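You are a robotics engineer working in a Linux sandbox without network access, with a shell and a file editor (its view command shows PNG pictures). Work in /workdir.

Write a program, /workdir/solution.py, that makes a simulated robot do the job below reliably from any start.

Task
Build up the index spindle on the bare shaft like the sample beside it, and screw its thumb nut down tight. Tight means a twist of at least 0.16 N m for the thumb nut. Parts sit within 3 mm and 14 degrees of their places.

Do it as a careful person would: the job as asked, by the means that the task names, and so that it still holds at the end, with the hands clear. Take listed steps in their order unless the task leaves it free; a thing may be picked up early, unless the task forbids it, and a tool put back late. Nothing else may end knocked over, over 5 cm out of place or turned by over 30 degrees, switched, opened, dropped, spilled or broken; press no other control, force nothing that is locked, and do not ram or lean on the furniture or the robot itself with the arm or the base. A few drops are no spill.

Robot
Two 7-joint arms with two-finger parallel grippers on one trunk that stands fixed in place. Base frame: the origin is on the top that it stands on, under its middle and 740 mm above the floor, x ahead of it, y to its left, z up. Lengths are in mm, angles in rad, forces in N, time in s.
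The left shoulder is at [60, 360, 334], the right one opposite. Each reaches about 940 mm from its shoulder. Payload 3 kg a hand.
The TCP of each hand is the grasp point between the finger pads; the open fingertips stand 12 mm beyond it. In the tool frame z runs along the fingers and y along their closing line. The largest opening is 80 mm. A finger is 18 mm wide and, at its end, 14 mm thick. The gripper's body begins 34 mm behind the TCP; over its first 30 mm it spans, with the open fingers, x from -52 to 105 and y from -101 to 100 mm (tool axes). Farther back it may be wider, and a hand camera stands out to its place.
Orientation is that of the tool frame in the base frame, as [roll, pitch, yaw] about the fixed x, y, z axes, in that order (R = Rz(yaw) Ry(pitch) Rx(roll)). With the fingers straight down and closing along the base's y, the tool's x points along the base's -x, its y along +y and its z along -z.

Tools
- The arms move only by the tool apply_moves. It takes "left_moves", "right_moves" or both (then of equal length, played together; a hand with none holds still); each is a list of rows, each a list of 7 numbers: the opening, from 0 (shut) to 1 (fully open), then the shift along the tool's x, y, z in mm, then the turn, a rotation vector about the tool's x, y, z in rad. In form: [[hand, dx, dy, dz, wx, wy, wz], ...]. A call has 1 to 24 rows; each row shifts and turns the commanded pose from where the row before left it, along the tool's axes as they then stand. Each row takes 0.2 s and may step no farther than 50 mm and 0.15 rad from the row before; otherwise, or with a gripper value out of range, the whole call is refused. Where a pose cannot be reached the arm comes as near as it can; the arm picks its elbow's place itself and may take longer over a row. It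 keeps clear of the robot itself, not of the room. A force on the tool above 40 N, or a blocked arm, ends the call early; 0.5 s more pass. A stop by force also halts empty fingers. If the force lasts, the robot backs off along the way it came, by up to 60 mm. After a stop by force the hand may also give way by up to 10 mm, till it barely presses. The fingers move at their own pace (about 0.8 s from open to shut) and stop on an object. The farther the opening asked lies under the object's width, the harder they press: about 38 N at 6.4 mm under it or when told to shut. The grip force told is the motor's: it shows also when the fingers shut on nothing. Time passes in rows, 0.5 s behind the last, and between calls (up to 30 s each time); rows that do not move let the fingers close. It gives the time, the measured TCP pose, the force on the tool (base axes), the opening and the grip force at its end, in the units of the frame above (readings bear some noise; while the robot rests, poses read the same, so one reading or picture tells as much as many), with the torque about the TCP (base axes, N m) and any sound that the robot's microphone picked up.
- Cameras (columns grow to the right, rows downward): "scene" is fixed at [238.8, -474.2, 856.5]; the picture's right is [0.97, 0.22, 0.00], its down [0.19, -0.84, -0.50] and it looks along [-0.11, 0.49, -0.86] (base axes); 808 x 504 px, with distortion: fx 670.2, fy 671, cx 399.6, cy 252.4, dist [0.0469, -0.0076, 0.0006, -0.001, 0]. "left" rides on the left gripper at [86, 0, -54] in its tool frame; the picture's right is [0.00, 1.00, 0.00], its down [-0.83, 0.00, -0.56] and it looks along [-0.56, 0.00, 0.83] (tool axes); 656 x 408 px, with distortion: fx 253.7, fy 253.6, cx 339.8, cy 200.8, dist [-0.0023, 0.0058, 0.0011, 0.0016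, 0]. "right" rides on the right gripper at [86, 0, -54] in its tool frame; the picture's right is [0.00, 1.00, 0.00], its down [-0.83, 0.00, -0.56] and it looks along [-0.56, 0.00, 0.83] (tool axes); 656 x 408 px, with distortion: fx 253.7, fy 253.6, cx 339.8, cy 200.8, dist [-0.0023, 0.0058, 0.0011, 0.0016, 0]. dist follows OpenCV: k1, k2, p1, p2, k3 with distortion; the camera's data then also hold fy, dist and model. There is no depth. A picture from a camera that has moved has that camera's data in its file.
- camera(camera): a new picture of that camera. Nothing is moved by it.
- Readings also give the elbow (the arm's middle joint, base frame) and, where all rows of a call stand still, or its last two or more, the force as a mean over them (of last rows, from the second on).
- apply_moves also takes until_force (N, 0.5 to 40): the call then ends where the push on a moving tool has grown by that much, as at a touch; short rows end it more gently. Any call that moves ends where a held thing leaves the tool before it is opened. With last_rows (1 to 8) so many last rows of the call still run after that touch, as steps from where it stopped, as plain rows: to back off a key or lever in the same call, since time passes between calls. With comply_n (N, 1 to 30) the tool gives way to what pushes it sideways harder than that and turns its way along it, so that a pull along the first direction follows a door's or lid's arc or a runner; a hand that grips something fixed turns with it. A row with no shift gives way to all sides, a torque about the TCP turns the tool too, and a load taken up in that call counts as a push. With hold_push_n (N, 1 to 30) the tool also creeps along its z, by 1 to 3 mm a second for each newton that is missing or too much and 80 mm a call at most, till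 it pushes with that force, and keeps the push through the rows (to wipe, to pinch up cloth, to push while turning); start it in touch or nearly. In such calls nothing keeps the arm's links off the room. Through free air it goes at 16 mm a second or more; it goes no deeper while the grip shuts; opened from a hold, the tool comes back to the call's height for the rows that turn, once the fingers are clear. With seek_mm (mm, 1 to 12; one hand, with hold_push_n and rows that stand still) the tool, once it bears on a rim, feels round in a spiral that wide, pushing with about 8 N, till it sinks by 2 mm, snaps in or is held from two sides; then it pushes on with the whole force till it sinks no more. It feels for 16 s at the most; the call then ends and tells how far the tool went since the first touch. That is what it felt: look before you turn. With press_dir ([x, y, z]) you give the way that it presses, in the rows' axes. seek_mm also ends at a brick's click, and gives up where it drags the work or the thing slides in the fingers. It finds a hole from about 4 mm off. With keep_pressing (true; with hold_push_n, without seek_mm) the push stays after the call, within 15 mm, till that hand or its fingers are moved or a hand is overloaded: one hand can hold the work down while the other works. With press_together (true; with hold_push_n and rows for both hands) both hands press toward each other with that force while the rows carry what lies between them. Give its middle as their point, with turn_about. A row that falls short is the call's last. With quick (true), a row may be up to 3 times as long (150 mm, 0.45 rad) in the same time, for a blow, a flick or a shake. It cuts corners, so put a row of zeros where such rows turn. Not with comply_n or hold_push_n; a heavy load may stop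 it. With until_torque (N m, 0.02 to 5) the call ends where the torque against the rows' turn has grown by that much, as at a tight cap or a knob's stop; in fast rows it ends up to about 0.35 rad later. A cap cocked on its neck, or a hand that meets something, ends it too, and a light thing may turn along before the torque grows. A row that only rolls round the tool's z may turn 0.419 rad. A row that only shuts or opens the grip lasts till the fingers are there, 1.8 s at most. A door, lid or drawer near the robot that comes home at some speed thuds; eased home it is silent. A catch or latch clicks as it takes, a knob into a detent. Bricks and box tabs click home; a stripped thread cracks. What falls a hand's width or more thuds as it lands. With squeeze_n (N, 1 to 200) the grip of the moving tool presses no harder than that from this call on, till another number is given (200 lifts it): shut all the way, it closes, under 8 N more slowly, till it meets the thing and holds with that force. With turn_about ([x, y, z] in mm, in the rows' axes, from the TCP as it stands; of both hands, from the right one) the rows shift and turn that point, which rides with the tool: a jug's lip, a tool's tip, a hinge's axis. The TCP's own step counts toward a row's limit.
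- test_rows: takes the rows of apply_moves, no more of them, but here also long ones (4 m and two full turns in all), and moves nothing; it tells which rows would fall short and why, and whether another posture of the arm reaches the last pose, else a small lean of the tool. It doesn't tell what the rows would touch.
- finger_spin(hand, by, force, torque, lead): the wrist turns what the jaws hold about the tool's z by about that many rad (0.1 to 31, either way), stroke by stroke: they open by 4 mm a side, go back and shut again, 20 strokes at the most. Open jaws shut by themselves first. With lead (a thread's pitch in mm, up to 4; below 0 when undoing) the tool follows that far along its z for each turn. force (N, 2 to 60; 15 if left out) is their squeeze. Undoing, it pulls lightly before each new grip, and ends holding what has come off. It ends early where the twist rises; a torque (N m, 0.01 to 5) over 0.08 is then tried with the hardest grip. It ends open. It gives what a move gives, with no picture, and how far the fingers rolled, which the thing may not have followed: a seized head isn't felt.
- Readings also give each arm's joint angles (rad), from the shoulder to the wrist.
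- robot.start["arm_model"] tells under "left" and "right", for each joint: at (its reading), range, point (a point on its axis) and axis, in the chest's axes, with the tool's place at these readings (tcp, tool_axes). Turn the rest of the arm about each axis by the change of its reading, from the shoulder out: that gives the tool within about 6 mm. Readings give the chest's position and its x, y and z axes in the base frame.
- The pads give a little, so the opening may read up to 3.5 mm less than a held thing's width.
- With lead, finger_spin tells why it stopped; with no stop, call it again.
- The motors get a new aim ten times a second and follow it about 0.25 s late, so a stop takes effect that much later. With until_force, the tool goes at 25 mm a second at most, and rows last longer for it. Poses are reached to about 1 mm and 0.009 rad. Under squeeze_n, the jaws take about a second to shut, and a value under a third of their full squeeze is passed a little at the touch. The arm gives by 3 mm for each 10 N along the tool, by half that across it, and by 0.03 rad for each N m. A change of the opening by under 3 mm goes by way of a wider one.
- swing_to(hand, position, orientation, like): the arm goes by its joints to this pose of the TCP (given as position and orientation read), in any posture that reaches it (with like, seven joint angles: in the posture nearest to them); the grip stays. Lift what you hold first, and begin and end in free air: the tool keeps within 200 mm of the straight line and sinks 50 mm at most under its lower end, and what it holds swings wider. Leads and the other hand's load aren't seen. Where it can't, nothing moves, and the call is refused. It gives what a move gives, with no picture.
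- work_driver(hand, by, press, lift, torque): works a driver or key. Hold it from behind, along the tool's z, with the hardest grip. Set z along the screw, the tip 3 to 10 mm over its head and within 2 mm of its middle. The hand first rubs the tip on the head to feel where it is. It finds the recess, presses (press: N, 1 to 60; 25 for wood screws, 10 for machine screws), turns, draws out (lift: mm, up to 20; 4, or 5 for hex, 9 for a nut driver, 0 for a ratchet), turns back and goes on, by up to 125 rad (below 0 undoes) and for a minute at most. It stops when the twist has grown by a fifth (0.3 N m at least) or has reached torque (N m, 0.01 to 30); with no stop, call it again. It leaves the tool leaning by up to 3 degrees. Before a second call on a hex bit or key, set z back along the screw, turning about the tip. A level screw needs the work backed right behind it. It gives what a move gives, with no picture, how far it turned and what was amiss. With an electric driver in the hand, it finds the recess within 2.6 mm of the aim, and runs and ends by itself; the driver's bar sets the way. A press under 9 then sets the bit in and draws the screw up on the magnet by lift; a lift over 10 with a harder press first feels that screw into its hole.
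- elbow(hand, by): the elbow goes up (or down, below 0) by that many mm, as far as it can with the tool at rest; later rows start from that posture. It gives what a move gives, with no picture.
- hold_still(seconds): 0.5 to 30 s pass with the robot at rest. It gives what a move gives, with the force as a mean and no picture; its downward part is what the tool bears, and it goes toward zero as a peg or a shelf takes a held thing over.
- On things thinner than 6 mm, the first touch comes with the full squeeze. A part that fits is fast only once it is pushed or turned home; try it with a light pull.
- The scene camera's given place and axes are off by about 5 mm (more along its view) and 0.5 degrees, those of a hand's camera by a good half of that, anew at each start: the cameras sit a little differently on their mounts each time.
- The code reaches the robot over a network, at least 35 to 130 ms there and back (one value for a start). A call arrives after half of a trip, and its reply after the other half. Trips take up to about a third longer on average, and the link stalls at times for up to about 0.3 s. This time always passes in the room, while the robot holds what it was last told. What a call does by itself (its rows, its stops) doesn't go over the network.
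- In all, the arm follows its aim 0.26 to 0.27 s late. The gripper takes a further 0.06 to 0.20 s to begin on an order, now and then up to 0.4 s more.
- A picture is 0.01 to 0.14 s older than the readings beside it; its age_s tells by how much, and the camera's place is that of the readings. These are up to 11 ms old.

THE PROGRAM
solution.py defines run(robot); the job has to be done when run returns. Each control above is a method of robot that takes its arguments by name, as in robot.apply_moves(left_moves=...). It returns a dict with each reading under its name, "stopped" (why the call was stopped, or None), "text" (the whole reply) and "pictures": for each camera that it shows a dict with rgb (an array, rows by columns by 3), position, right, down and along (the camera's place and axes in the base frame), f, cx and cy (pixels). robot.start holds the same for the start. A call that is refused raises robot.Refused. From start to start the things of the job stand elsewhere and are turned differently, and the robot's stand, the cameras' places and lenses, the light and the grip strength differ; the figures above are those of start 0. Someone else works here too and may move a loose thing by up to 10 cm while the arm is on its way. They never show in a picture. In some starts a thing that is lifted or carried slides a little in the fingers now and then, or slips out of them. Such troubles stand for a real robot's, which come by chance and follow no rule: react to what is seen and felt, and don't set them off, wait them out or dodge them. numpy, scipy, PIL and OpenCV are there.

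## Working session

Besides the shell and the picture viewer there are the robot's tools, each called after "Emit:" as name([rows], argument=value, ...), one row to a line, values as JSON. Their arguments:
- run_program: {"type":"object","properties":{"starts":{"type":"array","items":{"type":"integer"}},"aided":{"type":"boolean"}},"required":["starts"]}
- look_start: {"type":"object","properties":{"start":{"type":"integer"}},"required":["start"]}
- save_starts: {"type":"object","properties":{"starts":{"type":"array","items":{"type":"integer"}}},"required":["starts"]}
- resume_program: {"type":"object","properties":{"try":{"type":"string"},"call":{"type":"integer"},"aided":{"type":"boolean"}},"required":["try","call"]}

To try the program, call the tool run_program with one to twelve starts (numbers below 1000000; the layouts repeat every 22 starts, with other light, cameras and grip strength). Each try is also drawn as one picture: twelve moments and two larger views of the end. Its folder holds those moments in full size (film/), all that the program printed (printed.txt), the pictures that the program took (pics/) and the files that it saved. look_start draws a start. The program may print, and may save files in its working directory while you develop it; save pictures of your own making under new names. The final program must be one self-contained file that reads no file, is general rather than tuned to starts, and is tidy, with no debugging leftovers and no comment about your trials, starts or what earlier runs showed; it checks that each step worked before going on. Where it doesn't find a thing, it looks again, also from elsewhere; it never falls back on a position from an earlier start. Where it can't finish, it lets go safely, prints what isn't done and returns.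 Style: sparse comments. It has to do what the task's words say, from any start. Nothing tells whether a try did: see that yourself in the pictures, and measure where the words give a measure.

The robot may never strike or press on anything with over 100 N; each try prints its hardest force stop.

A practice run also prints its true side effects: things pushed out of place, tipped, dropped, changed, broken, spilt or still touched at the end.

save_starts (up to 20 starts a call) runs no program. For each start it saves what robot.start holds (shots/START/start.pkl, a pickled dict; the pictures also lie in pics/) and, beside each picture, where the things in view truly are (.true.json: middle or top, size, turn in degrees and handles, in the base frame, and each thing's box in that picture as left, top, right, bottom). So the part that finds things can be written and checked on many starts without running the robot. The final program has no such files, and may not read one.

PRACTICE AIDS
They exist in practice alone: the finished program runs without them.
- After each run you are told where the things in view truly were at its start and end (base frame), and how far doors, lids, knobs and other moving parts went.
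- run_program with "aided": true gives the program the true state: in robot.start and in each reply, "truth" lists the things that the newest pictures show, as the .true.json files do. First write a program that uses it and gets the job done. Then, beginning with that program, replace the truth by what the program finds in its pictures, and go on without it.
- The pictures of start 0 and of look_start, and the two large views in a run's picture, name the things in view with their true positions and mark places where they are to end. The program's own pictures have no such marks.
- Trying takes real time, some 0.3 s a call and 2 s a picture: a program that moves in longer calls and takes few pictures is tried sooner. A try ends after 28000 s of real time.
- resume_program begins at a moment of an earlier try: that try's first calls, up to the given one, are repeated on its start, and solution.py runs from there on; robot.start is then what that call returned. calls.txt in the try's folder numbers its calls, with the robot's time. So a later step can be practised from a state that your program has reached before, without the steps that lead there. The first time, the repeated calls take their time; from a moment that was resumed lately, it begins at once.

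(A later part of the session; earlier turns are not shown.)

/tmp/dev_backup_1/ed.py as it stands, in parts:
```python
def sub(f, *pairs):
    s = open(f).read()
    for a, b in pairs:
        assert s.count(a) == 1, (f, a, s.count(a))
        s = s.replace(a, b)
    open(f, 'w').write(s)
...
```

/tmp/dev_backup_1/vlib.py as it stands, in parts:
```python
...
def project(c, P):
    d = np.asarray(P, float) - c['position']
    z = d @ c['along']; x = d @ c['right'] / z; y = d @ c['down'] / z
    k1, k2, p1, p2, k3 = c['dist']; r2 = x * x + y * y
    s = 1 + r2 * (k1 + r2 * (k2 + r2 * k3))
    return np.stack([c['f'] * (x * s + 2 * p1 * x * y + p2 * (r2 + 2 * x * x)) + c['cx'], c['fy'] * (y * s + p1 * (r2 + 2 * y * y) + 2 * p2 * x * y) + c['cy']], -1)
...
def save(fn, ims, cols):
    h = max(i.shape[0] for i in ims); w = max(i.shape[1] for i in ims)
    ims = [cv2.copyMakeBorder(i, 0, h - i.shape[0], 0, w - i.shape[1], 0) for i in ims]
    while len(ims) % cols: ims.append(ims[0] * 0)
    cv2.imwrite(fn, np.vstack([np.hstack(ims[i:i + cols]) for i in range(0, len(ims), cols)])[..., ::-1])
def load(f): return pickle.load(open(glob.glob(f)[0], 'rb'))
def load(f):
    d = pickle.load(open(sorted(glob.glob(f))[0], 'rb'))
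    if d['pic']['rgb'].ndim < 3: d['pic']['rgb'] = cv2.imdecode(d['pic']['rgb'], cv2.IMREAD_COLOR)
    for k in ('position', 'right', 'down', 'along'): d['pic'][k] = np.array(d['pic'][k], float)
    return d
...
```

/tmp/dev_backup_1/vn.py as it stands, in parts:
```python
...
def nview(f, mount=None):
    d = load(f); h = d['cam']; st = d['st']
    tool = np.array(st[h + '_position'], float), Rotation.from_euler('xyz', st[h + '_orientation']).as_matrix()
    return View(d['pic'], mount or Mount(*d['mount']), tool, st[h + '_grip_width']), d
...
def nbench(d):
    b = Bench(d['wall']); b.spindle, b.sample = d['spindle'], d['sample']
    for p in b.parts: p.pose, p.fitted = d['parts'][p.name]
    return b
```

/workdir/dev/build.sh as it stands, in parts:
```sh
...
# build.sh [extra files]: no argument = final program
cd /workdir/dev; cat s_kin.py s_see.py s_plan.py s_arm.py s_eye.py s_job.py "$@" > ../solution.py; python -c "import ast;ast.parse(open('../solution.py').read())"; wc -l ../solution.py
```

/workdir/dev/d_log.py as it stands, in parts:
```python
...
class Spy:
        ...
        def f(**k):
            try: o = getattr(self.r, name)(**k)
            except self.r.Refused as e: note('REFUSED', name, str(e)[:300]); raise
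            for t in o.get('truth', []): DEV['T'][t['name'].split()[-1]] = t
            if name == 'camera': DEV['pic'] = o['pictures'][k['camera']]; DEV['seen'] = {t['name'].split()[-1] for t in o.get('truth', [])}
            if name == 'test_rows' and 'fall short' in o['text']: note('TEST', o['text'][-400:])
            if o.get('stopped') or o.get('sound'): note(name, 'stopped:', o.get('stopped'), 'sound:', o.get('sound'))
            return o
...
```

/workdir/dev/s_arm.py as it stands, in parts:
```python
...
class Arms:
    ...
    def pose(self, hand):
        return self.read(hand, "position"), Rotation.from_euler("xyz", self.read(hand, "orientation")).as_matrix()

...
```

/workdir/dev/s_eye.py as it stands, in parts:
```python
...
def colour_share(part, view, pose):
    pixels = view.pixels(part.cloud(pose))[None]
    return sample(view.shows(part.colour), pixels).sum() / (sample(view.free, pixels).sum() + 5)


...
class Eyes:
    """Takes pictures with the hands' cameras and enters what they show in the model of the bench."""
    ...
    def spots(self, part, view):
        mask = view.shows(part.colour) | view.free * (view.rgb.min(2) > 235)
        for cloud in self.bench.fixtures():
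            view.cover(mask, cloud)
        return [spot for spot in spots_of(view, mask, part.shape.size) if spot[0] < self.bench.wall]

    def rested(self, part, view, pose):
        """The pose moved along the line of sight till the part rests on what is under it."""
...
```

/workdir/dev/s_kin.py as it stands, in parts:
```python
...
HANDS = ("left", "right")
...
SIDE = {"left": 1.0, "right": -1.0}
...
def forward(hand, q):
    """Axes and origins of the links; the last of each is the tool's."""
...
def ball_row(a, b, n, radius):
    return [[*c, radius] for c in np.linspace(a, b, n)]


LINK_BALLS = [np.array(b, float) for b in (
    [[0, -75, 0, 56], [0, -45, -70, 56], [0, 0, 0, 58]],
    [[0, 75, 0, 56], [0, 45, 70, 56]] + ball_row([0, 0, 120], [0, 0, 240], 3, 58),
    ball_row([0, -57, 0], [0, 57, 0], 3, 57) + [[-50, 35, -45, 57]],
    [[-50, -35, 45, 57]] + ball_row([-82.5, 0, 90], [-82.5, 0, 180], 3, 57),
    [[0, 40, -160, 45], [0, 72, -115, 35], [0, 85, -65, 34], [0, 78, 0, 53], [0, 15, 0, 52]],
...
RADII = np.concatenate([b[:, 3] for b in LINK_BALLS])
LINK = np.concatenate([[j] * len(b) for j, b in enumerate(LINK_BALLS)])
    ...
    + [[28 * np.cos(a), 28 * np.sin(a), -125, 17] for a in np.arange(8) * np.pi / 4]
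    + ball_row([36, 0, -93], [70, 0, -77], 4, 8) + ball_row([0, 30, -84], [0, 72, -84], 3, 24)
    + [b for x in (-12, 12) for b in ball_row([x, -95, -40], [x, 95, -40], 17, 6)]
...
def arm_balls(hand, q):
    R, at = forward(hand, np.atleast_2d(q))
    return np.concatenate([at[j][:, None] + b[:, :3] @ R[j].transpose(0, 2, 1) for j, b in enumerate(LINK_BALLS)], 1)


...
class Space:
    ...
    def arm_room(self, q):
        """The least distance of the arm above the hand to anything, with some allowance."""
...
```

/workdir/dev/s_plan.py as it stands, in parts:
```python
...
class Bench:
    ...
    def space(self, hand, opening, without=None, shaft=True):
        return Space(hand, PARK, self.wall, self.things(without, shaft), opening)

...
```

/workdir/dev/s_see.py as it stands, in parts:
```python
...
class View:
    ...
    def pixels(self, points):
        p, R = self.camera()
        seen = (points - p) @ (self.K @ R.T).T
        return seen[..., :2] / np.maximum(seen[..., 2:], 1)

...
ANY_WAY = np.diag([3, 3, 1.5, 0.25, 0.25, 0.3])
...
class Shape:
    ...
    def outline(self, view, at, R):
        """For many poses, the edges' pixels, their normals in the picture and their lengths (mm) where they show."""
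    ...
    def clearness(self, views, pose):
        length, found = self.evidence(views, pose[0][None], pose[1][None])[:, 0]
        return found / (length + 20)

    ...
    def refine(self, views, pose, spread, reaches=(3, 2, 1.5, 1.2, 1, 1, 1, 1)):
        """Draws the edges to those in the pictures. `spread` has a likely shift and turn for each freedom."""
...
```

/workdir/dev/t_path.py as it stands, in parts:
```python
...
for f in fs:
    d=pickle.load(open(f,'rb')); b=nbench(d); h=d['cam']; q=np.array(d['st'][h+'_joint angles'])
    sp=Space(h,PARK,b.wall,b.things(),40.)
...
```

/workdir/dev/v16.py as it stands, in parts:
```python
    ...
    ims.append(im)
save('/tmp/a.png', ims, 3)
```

View /workdir/runs/027_start11/film/06_351s.png

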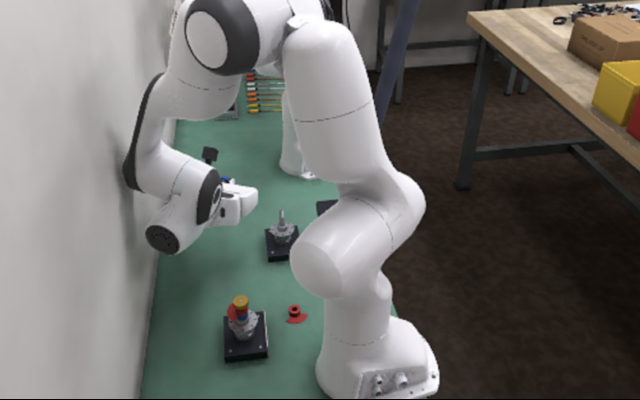

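View /workdir/runs/027_start11/film/00_0s.png

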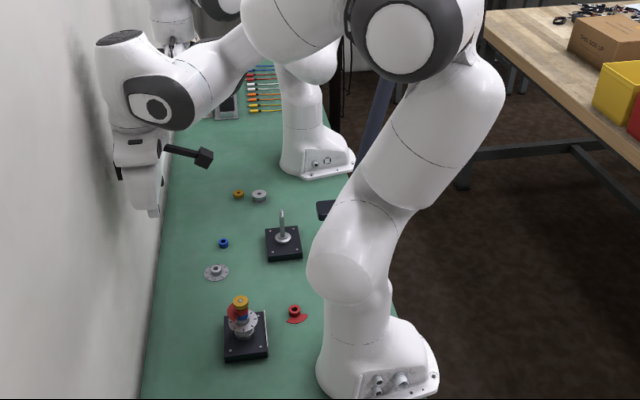

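```bash
cd /workdir/dev; cat > t_blk.py <<'E'
from vn import *
def report(f):
    v, d = nview(f); b = nbench(d); h = d['cam']; q = np.array(d['st'][h + '_joint angles']); p, R = v.tool
    c = arm_balls(h, q)[0]; print(f[-30:], h, q.round(2), p, 'elbow', forward(h, q)[1][2], 'wrist', forward(h, q)[1][4], 'flange', forward(h,q)[1][5], 'tool z', R[:, 2], 'room', b.space(h, 40).arm_room(q[None]))
    return v.rgb.astype(np.uint8)
save('/tmp/a.png', [report('../runs/027_start11/p0%d*' % n) for n in (16, 17, 24, 25, 35, 36)], 2)
E
OMP_NUM_THREADS=1 python t_blk.py; cat ../runs/027_start11/calls.txt | sed -n '85,100p'; ls ../runs/027_start11 | grep -v pkl; tail -5 ../runs/027_start11/printed.txt
```

```text
../runs/027_start11/p016* left [ 0.88  0.66  0.58  2.16 -2.03  1.65 -0.52] [ 320.7 -181.6  150.4] elbow [183.55 140.8  542.21] wrist [ 129.52 -105.83  241.35] flange [ 117.42 -147.18  164.62] tool z [ 0.98 -0.17 -0.07] room [57.9]
../runs/027_start11/p017* left [ 1.    0.88  0.55  2.08 -2.03  1.78 -0.39] [ 271.5 -177.    67.2] elbow [179.89  94.12 480.97] wrist [  78.81 -108.85  160.27] flange [  68.15 -141.74   79.35] tool z [ 0.98 -0.17 -0.06] room [21.82]
../runs/027_start11/p024* left [ 0.74  0.65  0.71  2.26 -1.9   1.78 -0.46] [ 320.5 -120.1  151. ] elbow [200.12 157.27 548.31] wrist [120.12 -80.17 245.85] flange [ 113.55 -118.87  167.09] tool z [ 1.   -0.   -0.08] room [52.57]
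../runs/027_start11/p025* left [ 0.88  0.84  0.68  2.18 -1.89  1.91 -0.35] [ 269.1 -123.4   88.7] elbow [196.51 111.57 496.2 ] wrist [ 68.54 -90.86 184.9 ] flange [  62.66 -121.75  102.71] tool z [ 1.   -0.01 -0.07] room [28.85]
../runs/027_start11/p035* left [ 1.11  0.45 -0.06  2.5   0.13  0.2   1.46] [294.6 -28.2  15. ] elbow [158.75 172.78 582.72] wrist [242.88  42.63 221.82] flange [295.34 -28.03 221.64] tool z [-0.  0. -1.] room [79.49]
../runs/027_start11/p036* left [ 1.16  0.3  -0.12  2.54  0.1   0.3   1.48] [294.4 -27.2  64.4] elbow [136.52 207.59 612.53] wrist [243.18  44.92 271.32] flange [294.11 -26.85 271.52] tool z [ 0.  0. -1.] room [78.2]
85 144.7 s hold_still
86 144.8 s camera
87 148.7 s apply_moves
88 153.0 s apply_moves
89 154.6 s apply_moves
90 156.1 s apply_moves
91 157.2 s hold_still
92 157.2 s camera
93 162.0 s apply_moves
94 164.6 s swing_to
95 165.6 s swing_to
96 169.0 s swing_to
97 170.4 s apply_moves
98 171.4 s hold_still
99 171.5 s camera
100 173.0 s test_rows
calls.txt
film
film.png
pics
printed.txt
solution.py
trace.txt
1030  set down flag [306.8  -2.2  13.8] t180 y179 err [-8.2 -0.2  6.8] y180 T180
1030  plan flag left m20 pitch 0.08 -> 1.50 left 1.73 z [300.6   0.   16.2]
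1068  set down flag [304.7  -2.1  13.8] t180 y179 err [-8.3 -0.1  6.8] y179 T180
Stopped: the flag didn't get onto the shaft.
Not done: the flag isn't on the shaft, the thumb nut isn't on the shaft, the thumb nut isn't tight.
```

View /tmp/a.png

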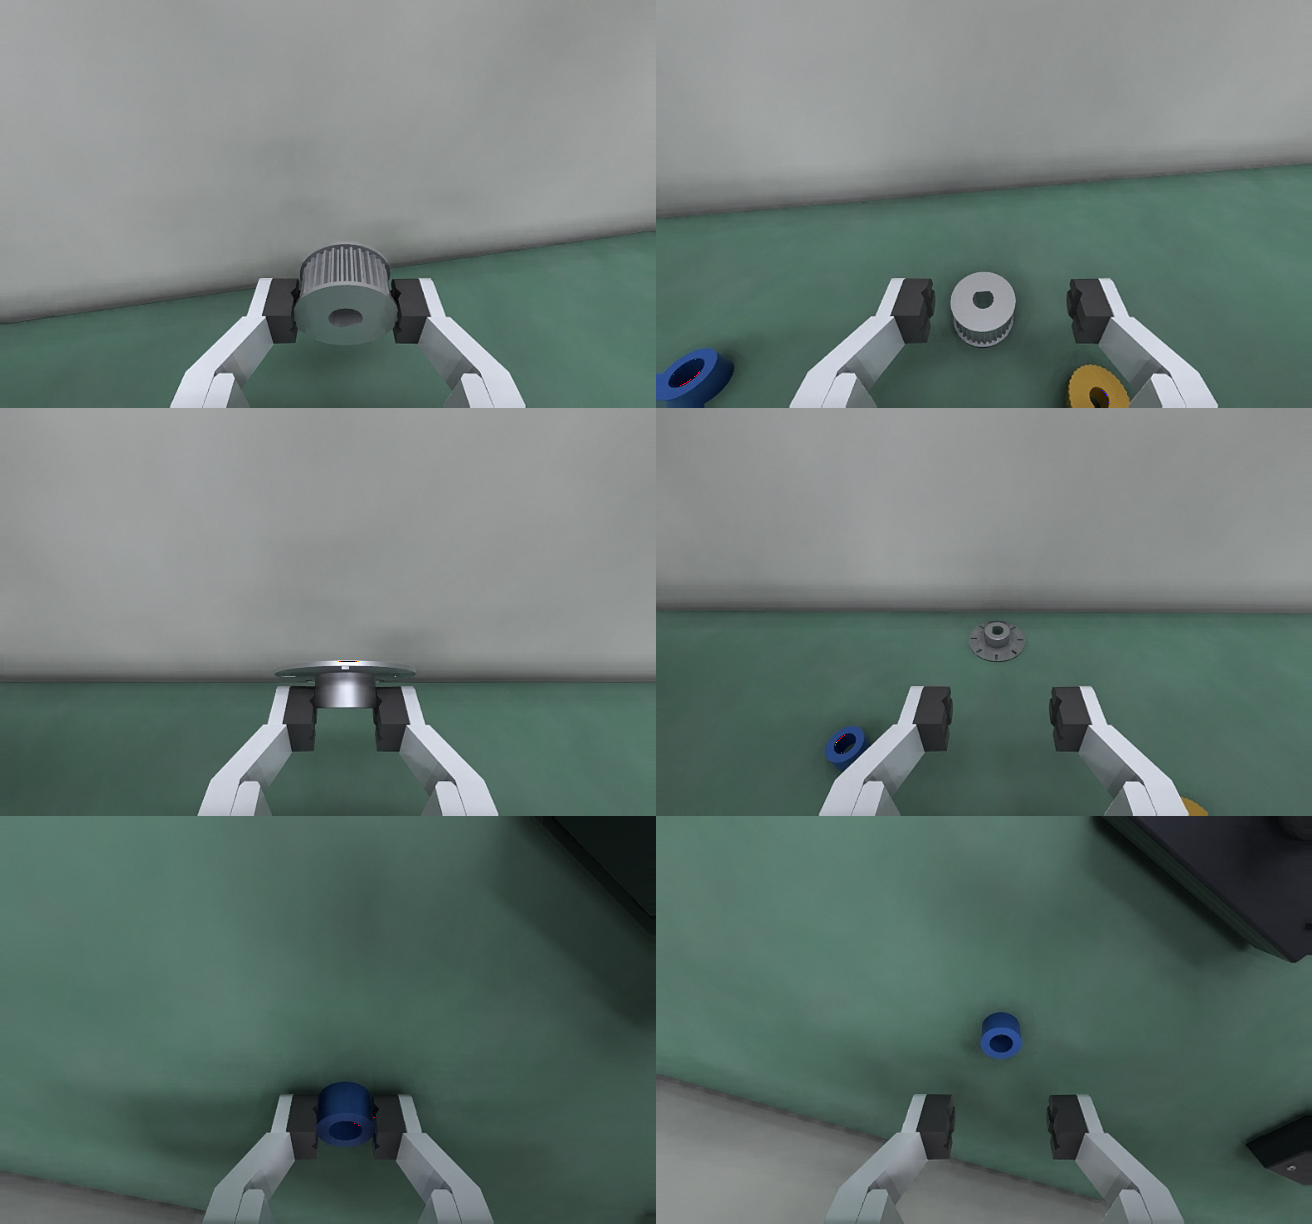

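```bash
cd /workdir/dev; ls ../shots | head -50 | tr '\n' ' '; ls ../shots/1 ../shots/1/*/ 2>/dev/null; cat > t_ov.py <<'E'
from vn import *
ims = []
for s in (1, 4):
    st = pickle.load(open(f'../shots/{s}/start.pkl', 'rb')); pic = st['pictures']['scene']
    for k in ('position', 'right', 'down', 'along'): pic[k] = np.array(pic[k], float)
    im = cv2.resize(pic['rgb'], None, fx=1.5, fy=1.5); raw = im.copy()
    for h in HANDS:
        c = arm_balls(h, np.array(st[h + '_joint angles']))[0]; px = project(pic, c) * 1.5; z = (c - pic['position']) @ pic['along']
        for p, r, l, d in zip(px, RADII, LINK, z):
            if d > 50 and l in (3, 4, 5): cv2.circle(im, tuple(p.astype(int).tolist()), int(r * pic['f'] / d * 1.5), {3: (0, 255, 0), 4: (255, 0, 0), 5: (0, 0, 255)}[l], 1)
    ims += [im]
save('/tmp/a.png', ims, 1)
E
OMP_NUM_THREADS=1 python t_ov.py
```

```text
0 1 10 11 12 13 14 15 16 17 18 19 2 20 21 22 23 24 25 26 27 28 29 3 30 31 32 33 34 35 36 37 38 39 4 5 6 7 8 9 ../shots/1:
pics
start.pkl

../shots/1/pics/:
000_left.json
000_left.png
000_left.true.json
000_right.json
000_right.png
000_right.true.json
000_scene.json
000_scene.png
000_scene.true.json
```

View /tmp/a.png

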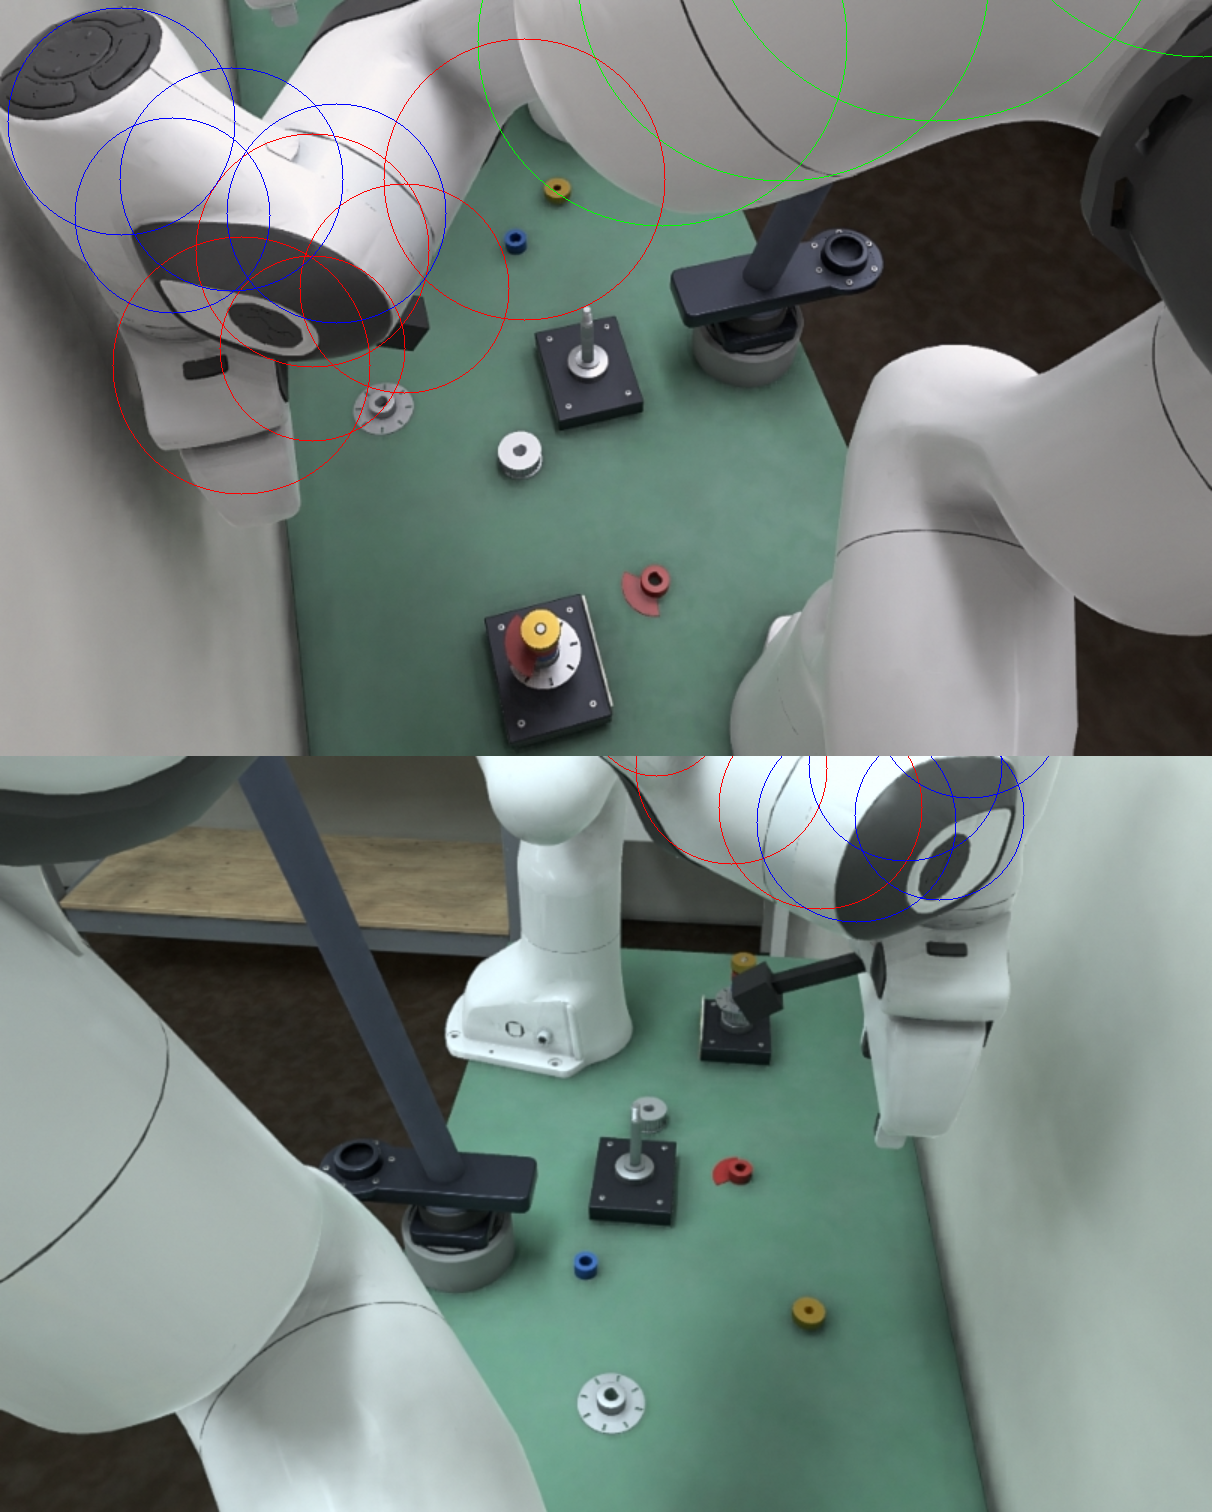

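```bash
cd /workdir/dev; cat ed.py; python - <<'E'
from ed import *
sub('s_kin.py', ("""    R, at = forward(hand, np.atleast_2d(q))
    return np.concatenate([at[j][:, None] + b[:, :3] @ R[j].transpose(0, 2, 1) for j, b in enumerate(LINK_BALLS)], 1)""",
"""    (R, at), mirror = forward(hand, np.atleast_2d(q)), (1, -SIDE[hand], 1)
    return np.concatenate([at[j][:, None] + b[:, :3] * mirror @ R[j].transpose(0, 2, 1) for j, b in enumerate(LINK_BALLS)], 1)"""),
("ball_row([0, 30, -84], [0, 72, -84], 3, 24)", "ball_row([0, -72, -84], [0, 72, -84], 7, 24)"))
E
sed -i 's/for s in (1, 4)/for s in (1, 3)/; s/l in (3, 4, 5)/l in (1, 2, 3, 4, 5, 6)/; s/5: (0, 0, 255)/5: (0, 0, 255), 1: (255,255,0), 2: (0,255,255), 6: (255,0,255)/' t_ov.py; OMP_NUM_THREADS=1 python t_ov.py
```

```text
def sub(f, *pairs):
    s = open(f).read()
    for a, b in pairs:
        assert s.count(a) == 1, (f, a, s.count(a))
        s = s.replace(a, b)
    open(f, 'w').write(s)
def between(f, a, b, new):
    s = open(f).read(); i = s.index(a); j = s.index(b, i) if b else len(s); open(f, 'w').write(s[:i] + new + s[j:])
```

View /tmp/a.png

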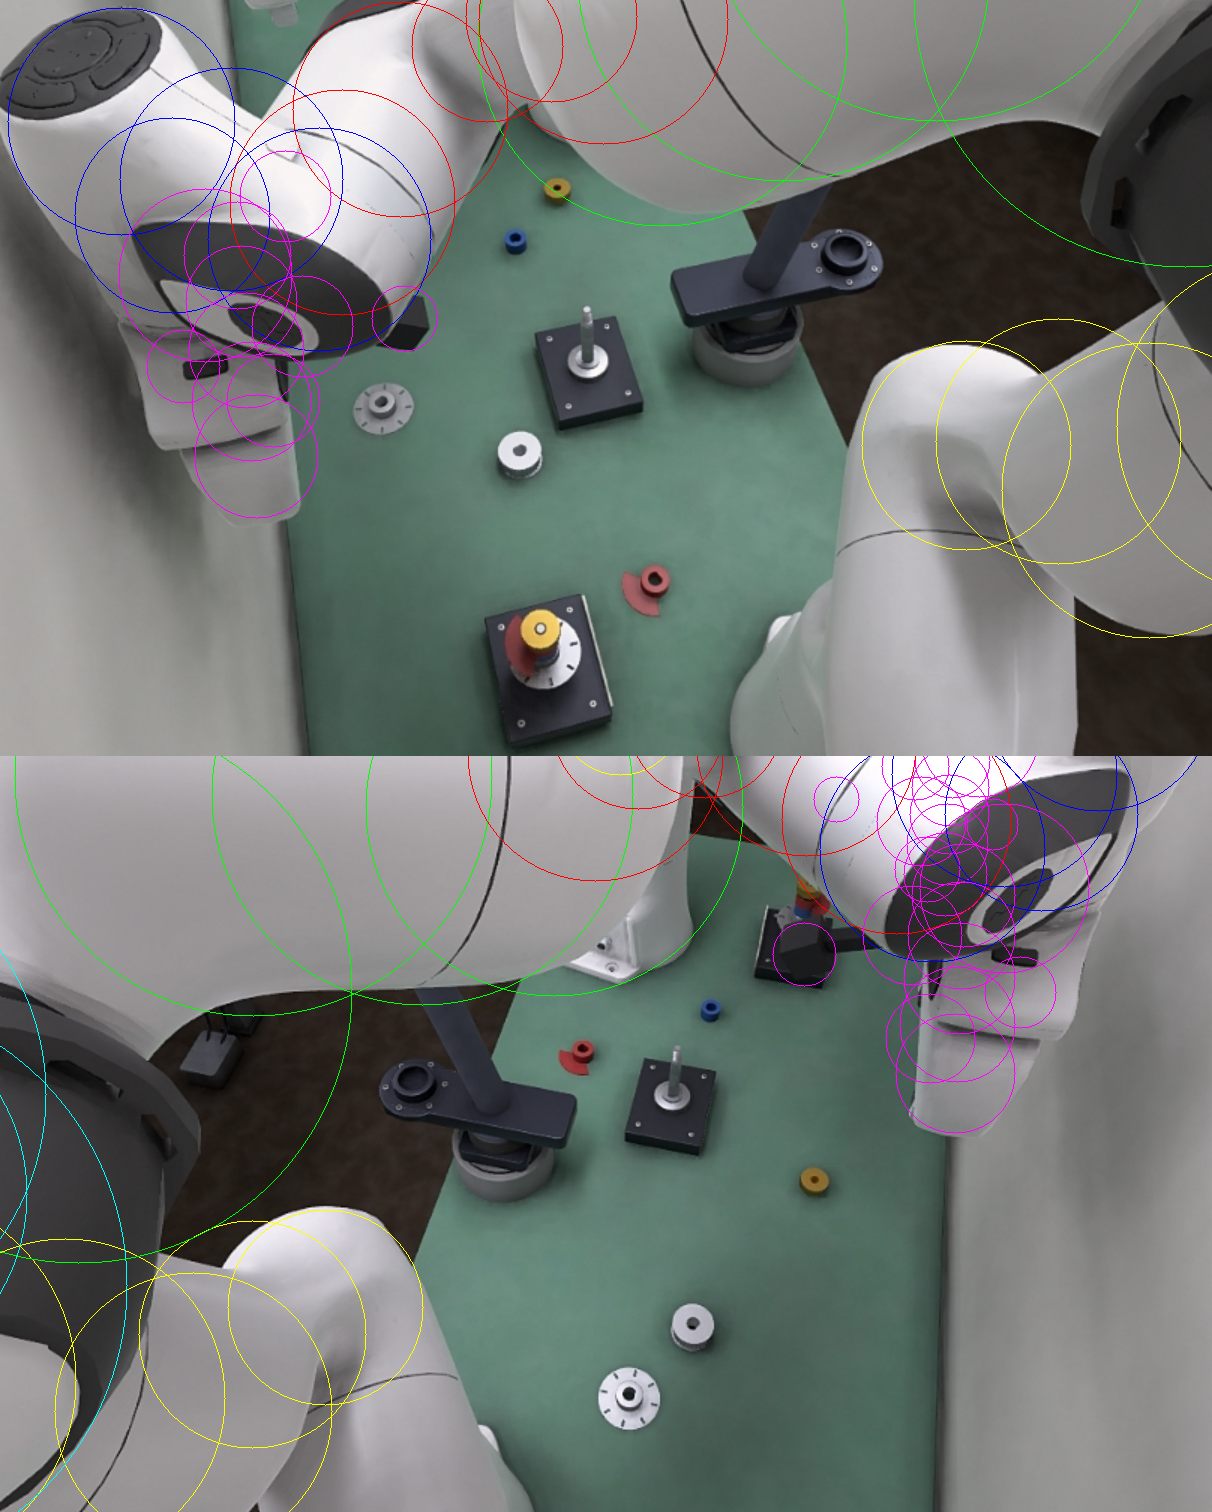

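```bash
cd /workdir/dev; cat > t_h.py <<'E'
from vn import *
ims = []
for f in ['027_start12/p017', '027_start12/p019', '027_start12/p021', '027_start12/p023'] + [x[8:-4] for x in sorted(glob.glob('../runs/027_start13/p*disc_approach*'))[1:3]]:
    v, d = nview('../runs/' + f + '*'); b = nbench(d); part = next(p for p in b.parts if p.name.endswith(d['part'])); e = Eyes(None, b)
    im = np.clip(v.rgb * (.6 + .4 * v.free[..., None]), 0, 255).astype(np.uint8)
    for s in e.spots(part, v): cv2.circle(im, tuple(v.pixels(s).astype(int).tolist()), 4, (255, 0, 0), -1)
    px, _, vis = (x[0] for x in part.shape.outline(v, part.pose[0][None], part.pose[1][None]))
    for p in px[vis > 0]: cv2.circle(im, tuple(p.astype(int).tolist()), 1, (255, 0, 255), -1)
    r = e.rested(part, v, part.shape.refine([v], part.pose, ANY_WAY))
    print(f, part.shape.clearness([v], part.pose), part.shape.clearness([v], r), r[0] - part.pose[0], colour_share(part, v, r))
    ims.append(im)
save('/tmp/a.png', ims, 2)
E
OMP_NUM_THREADS=1 python t_h.py
```

```text
027_start12/p017 0.301699345210197 0.759041780605881 [-19.75   5.73  -0.03] 0.3005464480874317
027_start12/p019 0.4885289328579902 0.8200653028899202 [-0.45  0.69 -0.04] 0.30601092896174864
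027_start12/p021 0.4161792784207129 0.590009138715042 [-19.     5.41   0.04] 0.2677595628415301
027_start12/p023 0.4301395161180222 0.4575826849997077 [0.25 0.08 0.02] 0.30601092896174864
027_start13/p026_disc_approach 0.6490244987273224 0.8352686598475699 [ 0.03 -0.69  0.  ] 0.833729216152019
027_start13/p028_disc_approach 0.5241774690354837 0.7341236214266226 [ 0.56 -1.06 -0.  ] 0.8764845605700713
```

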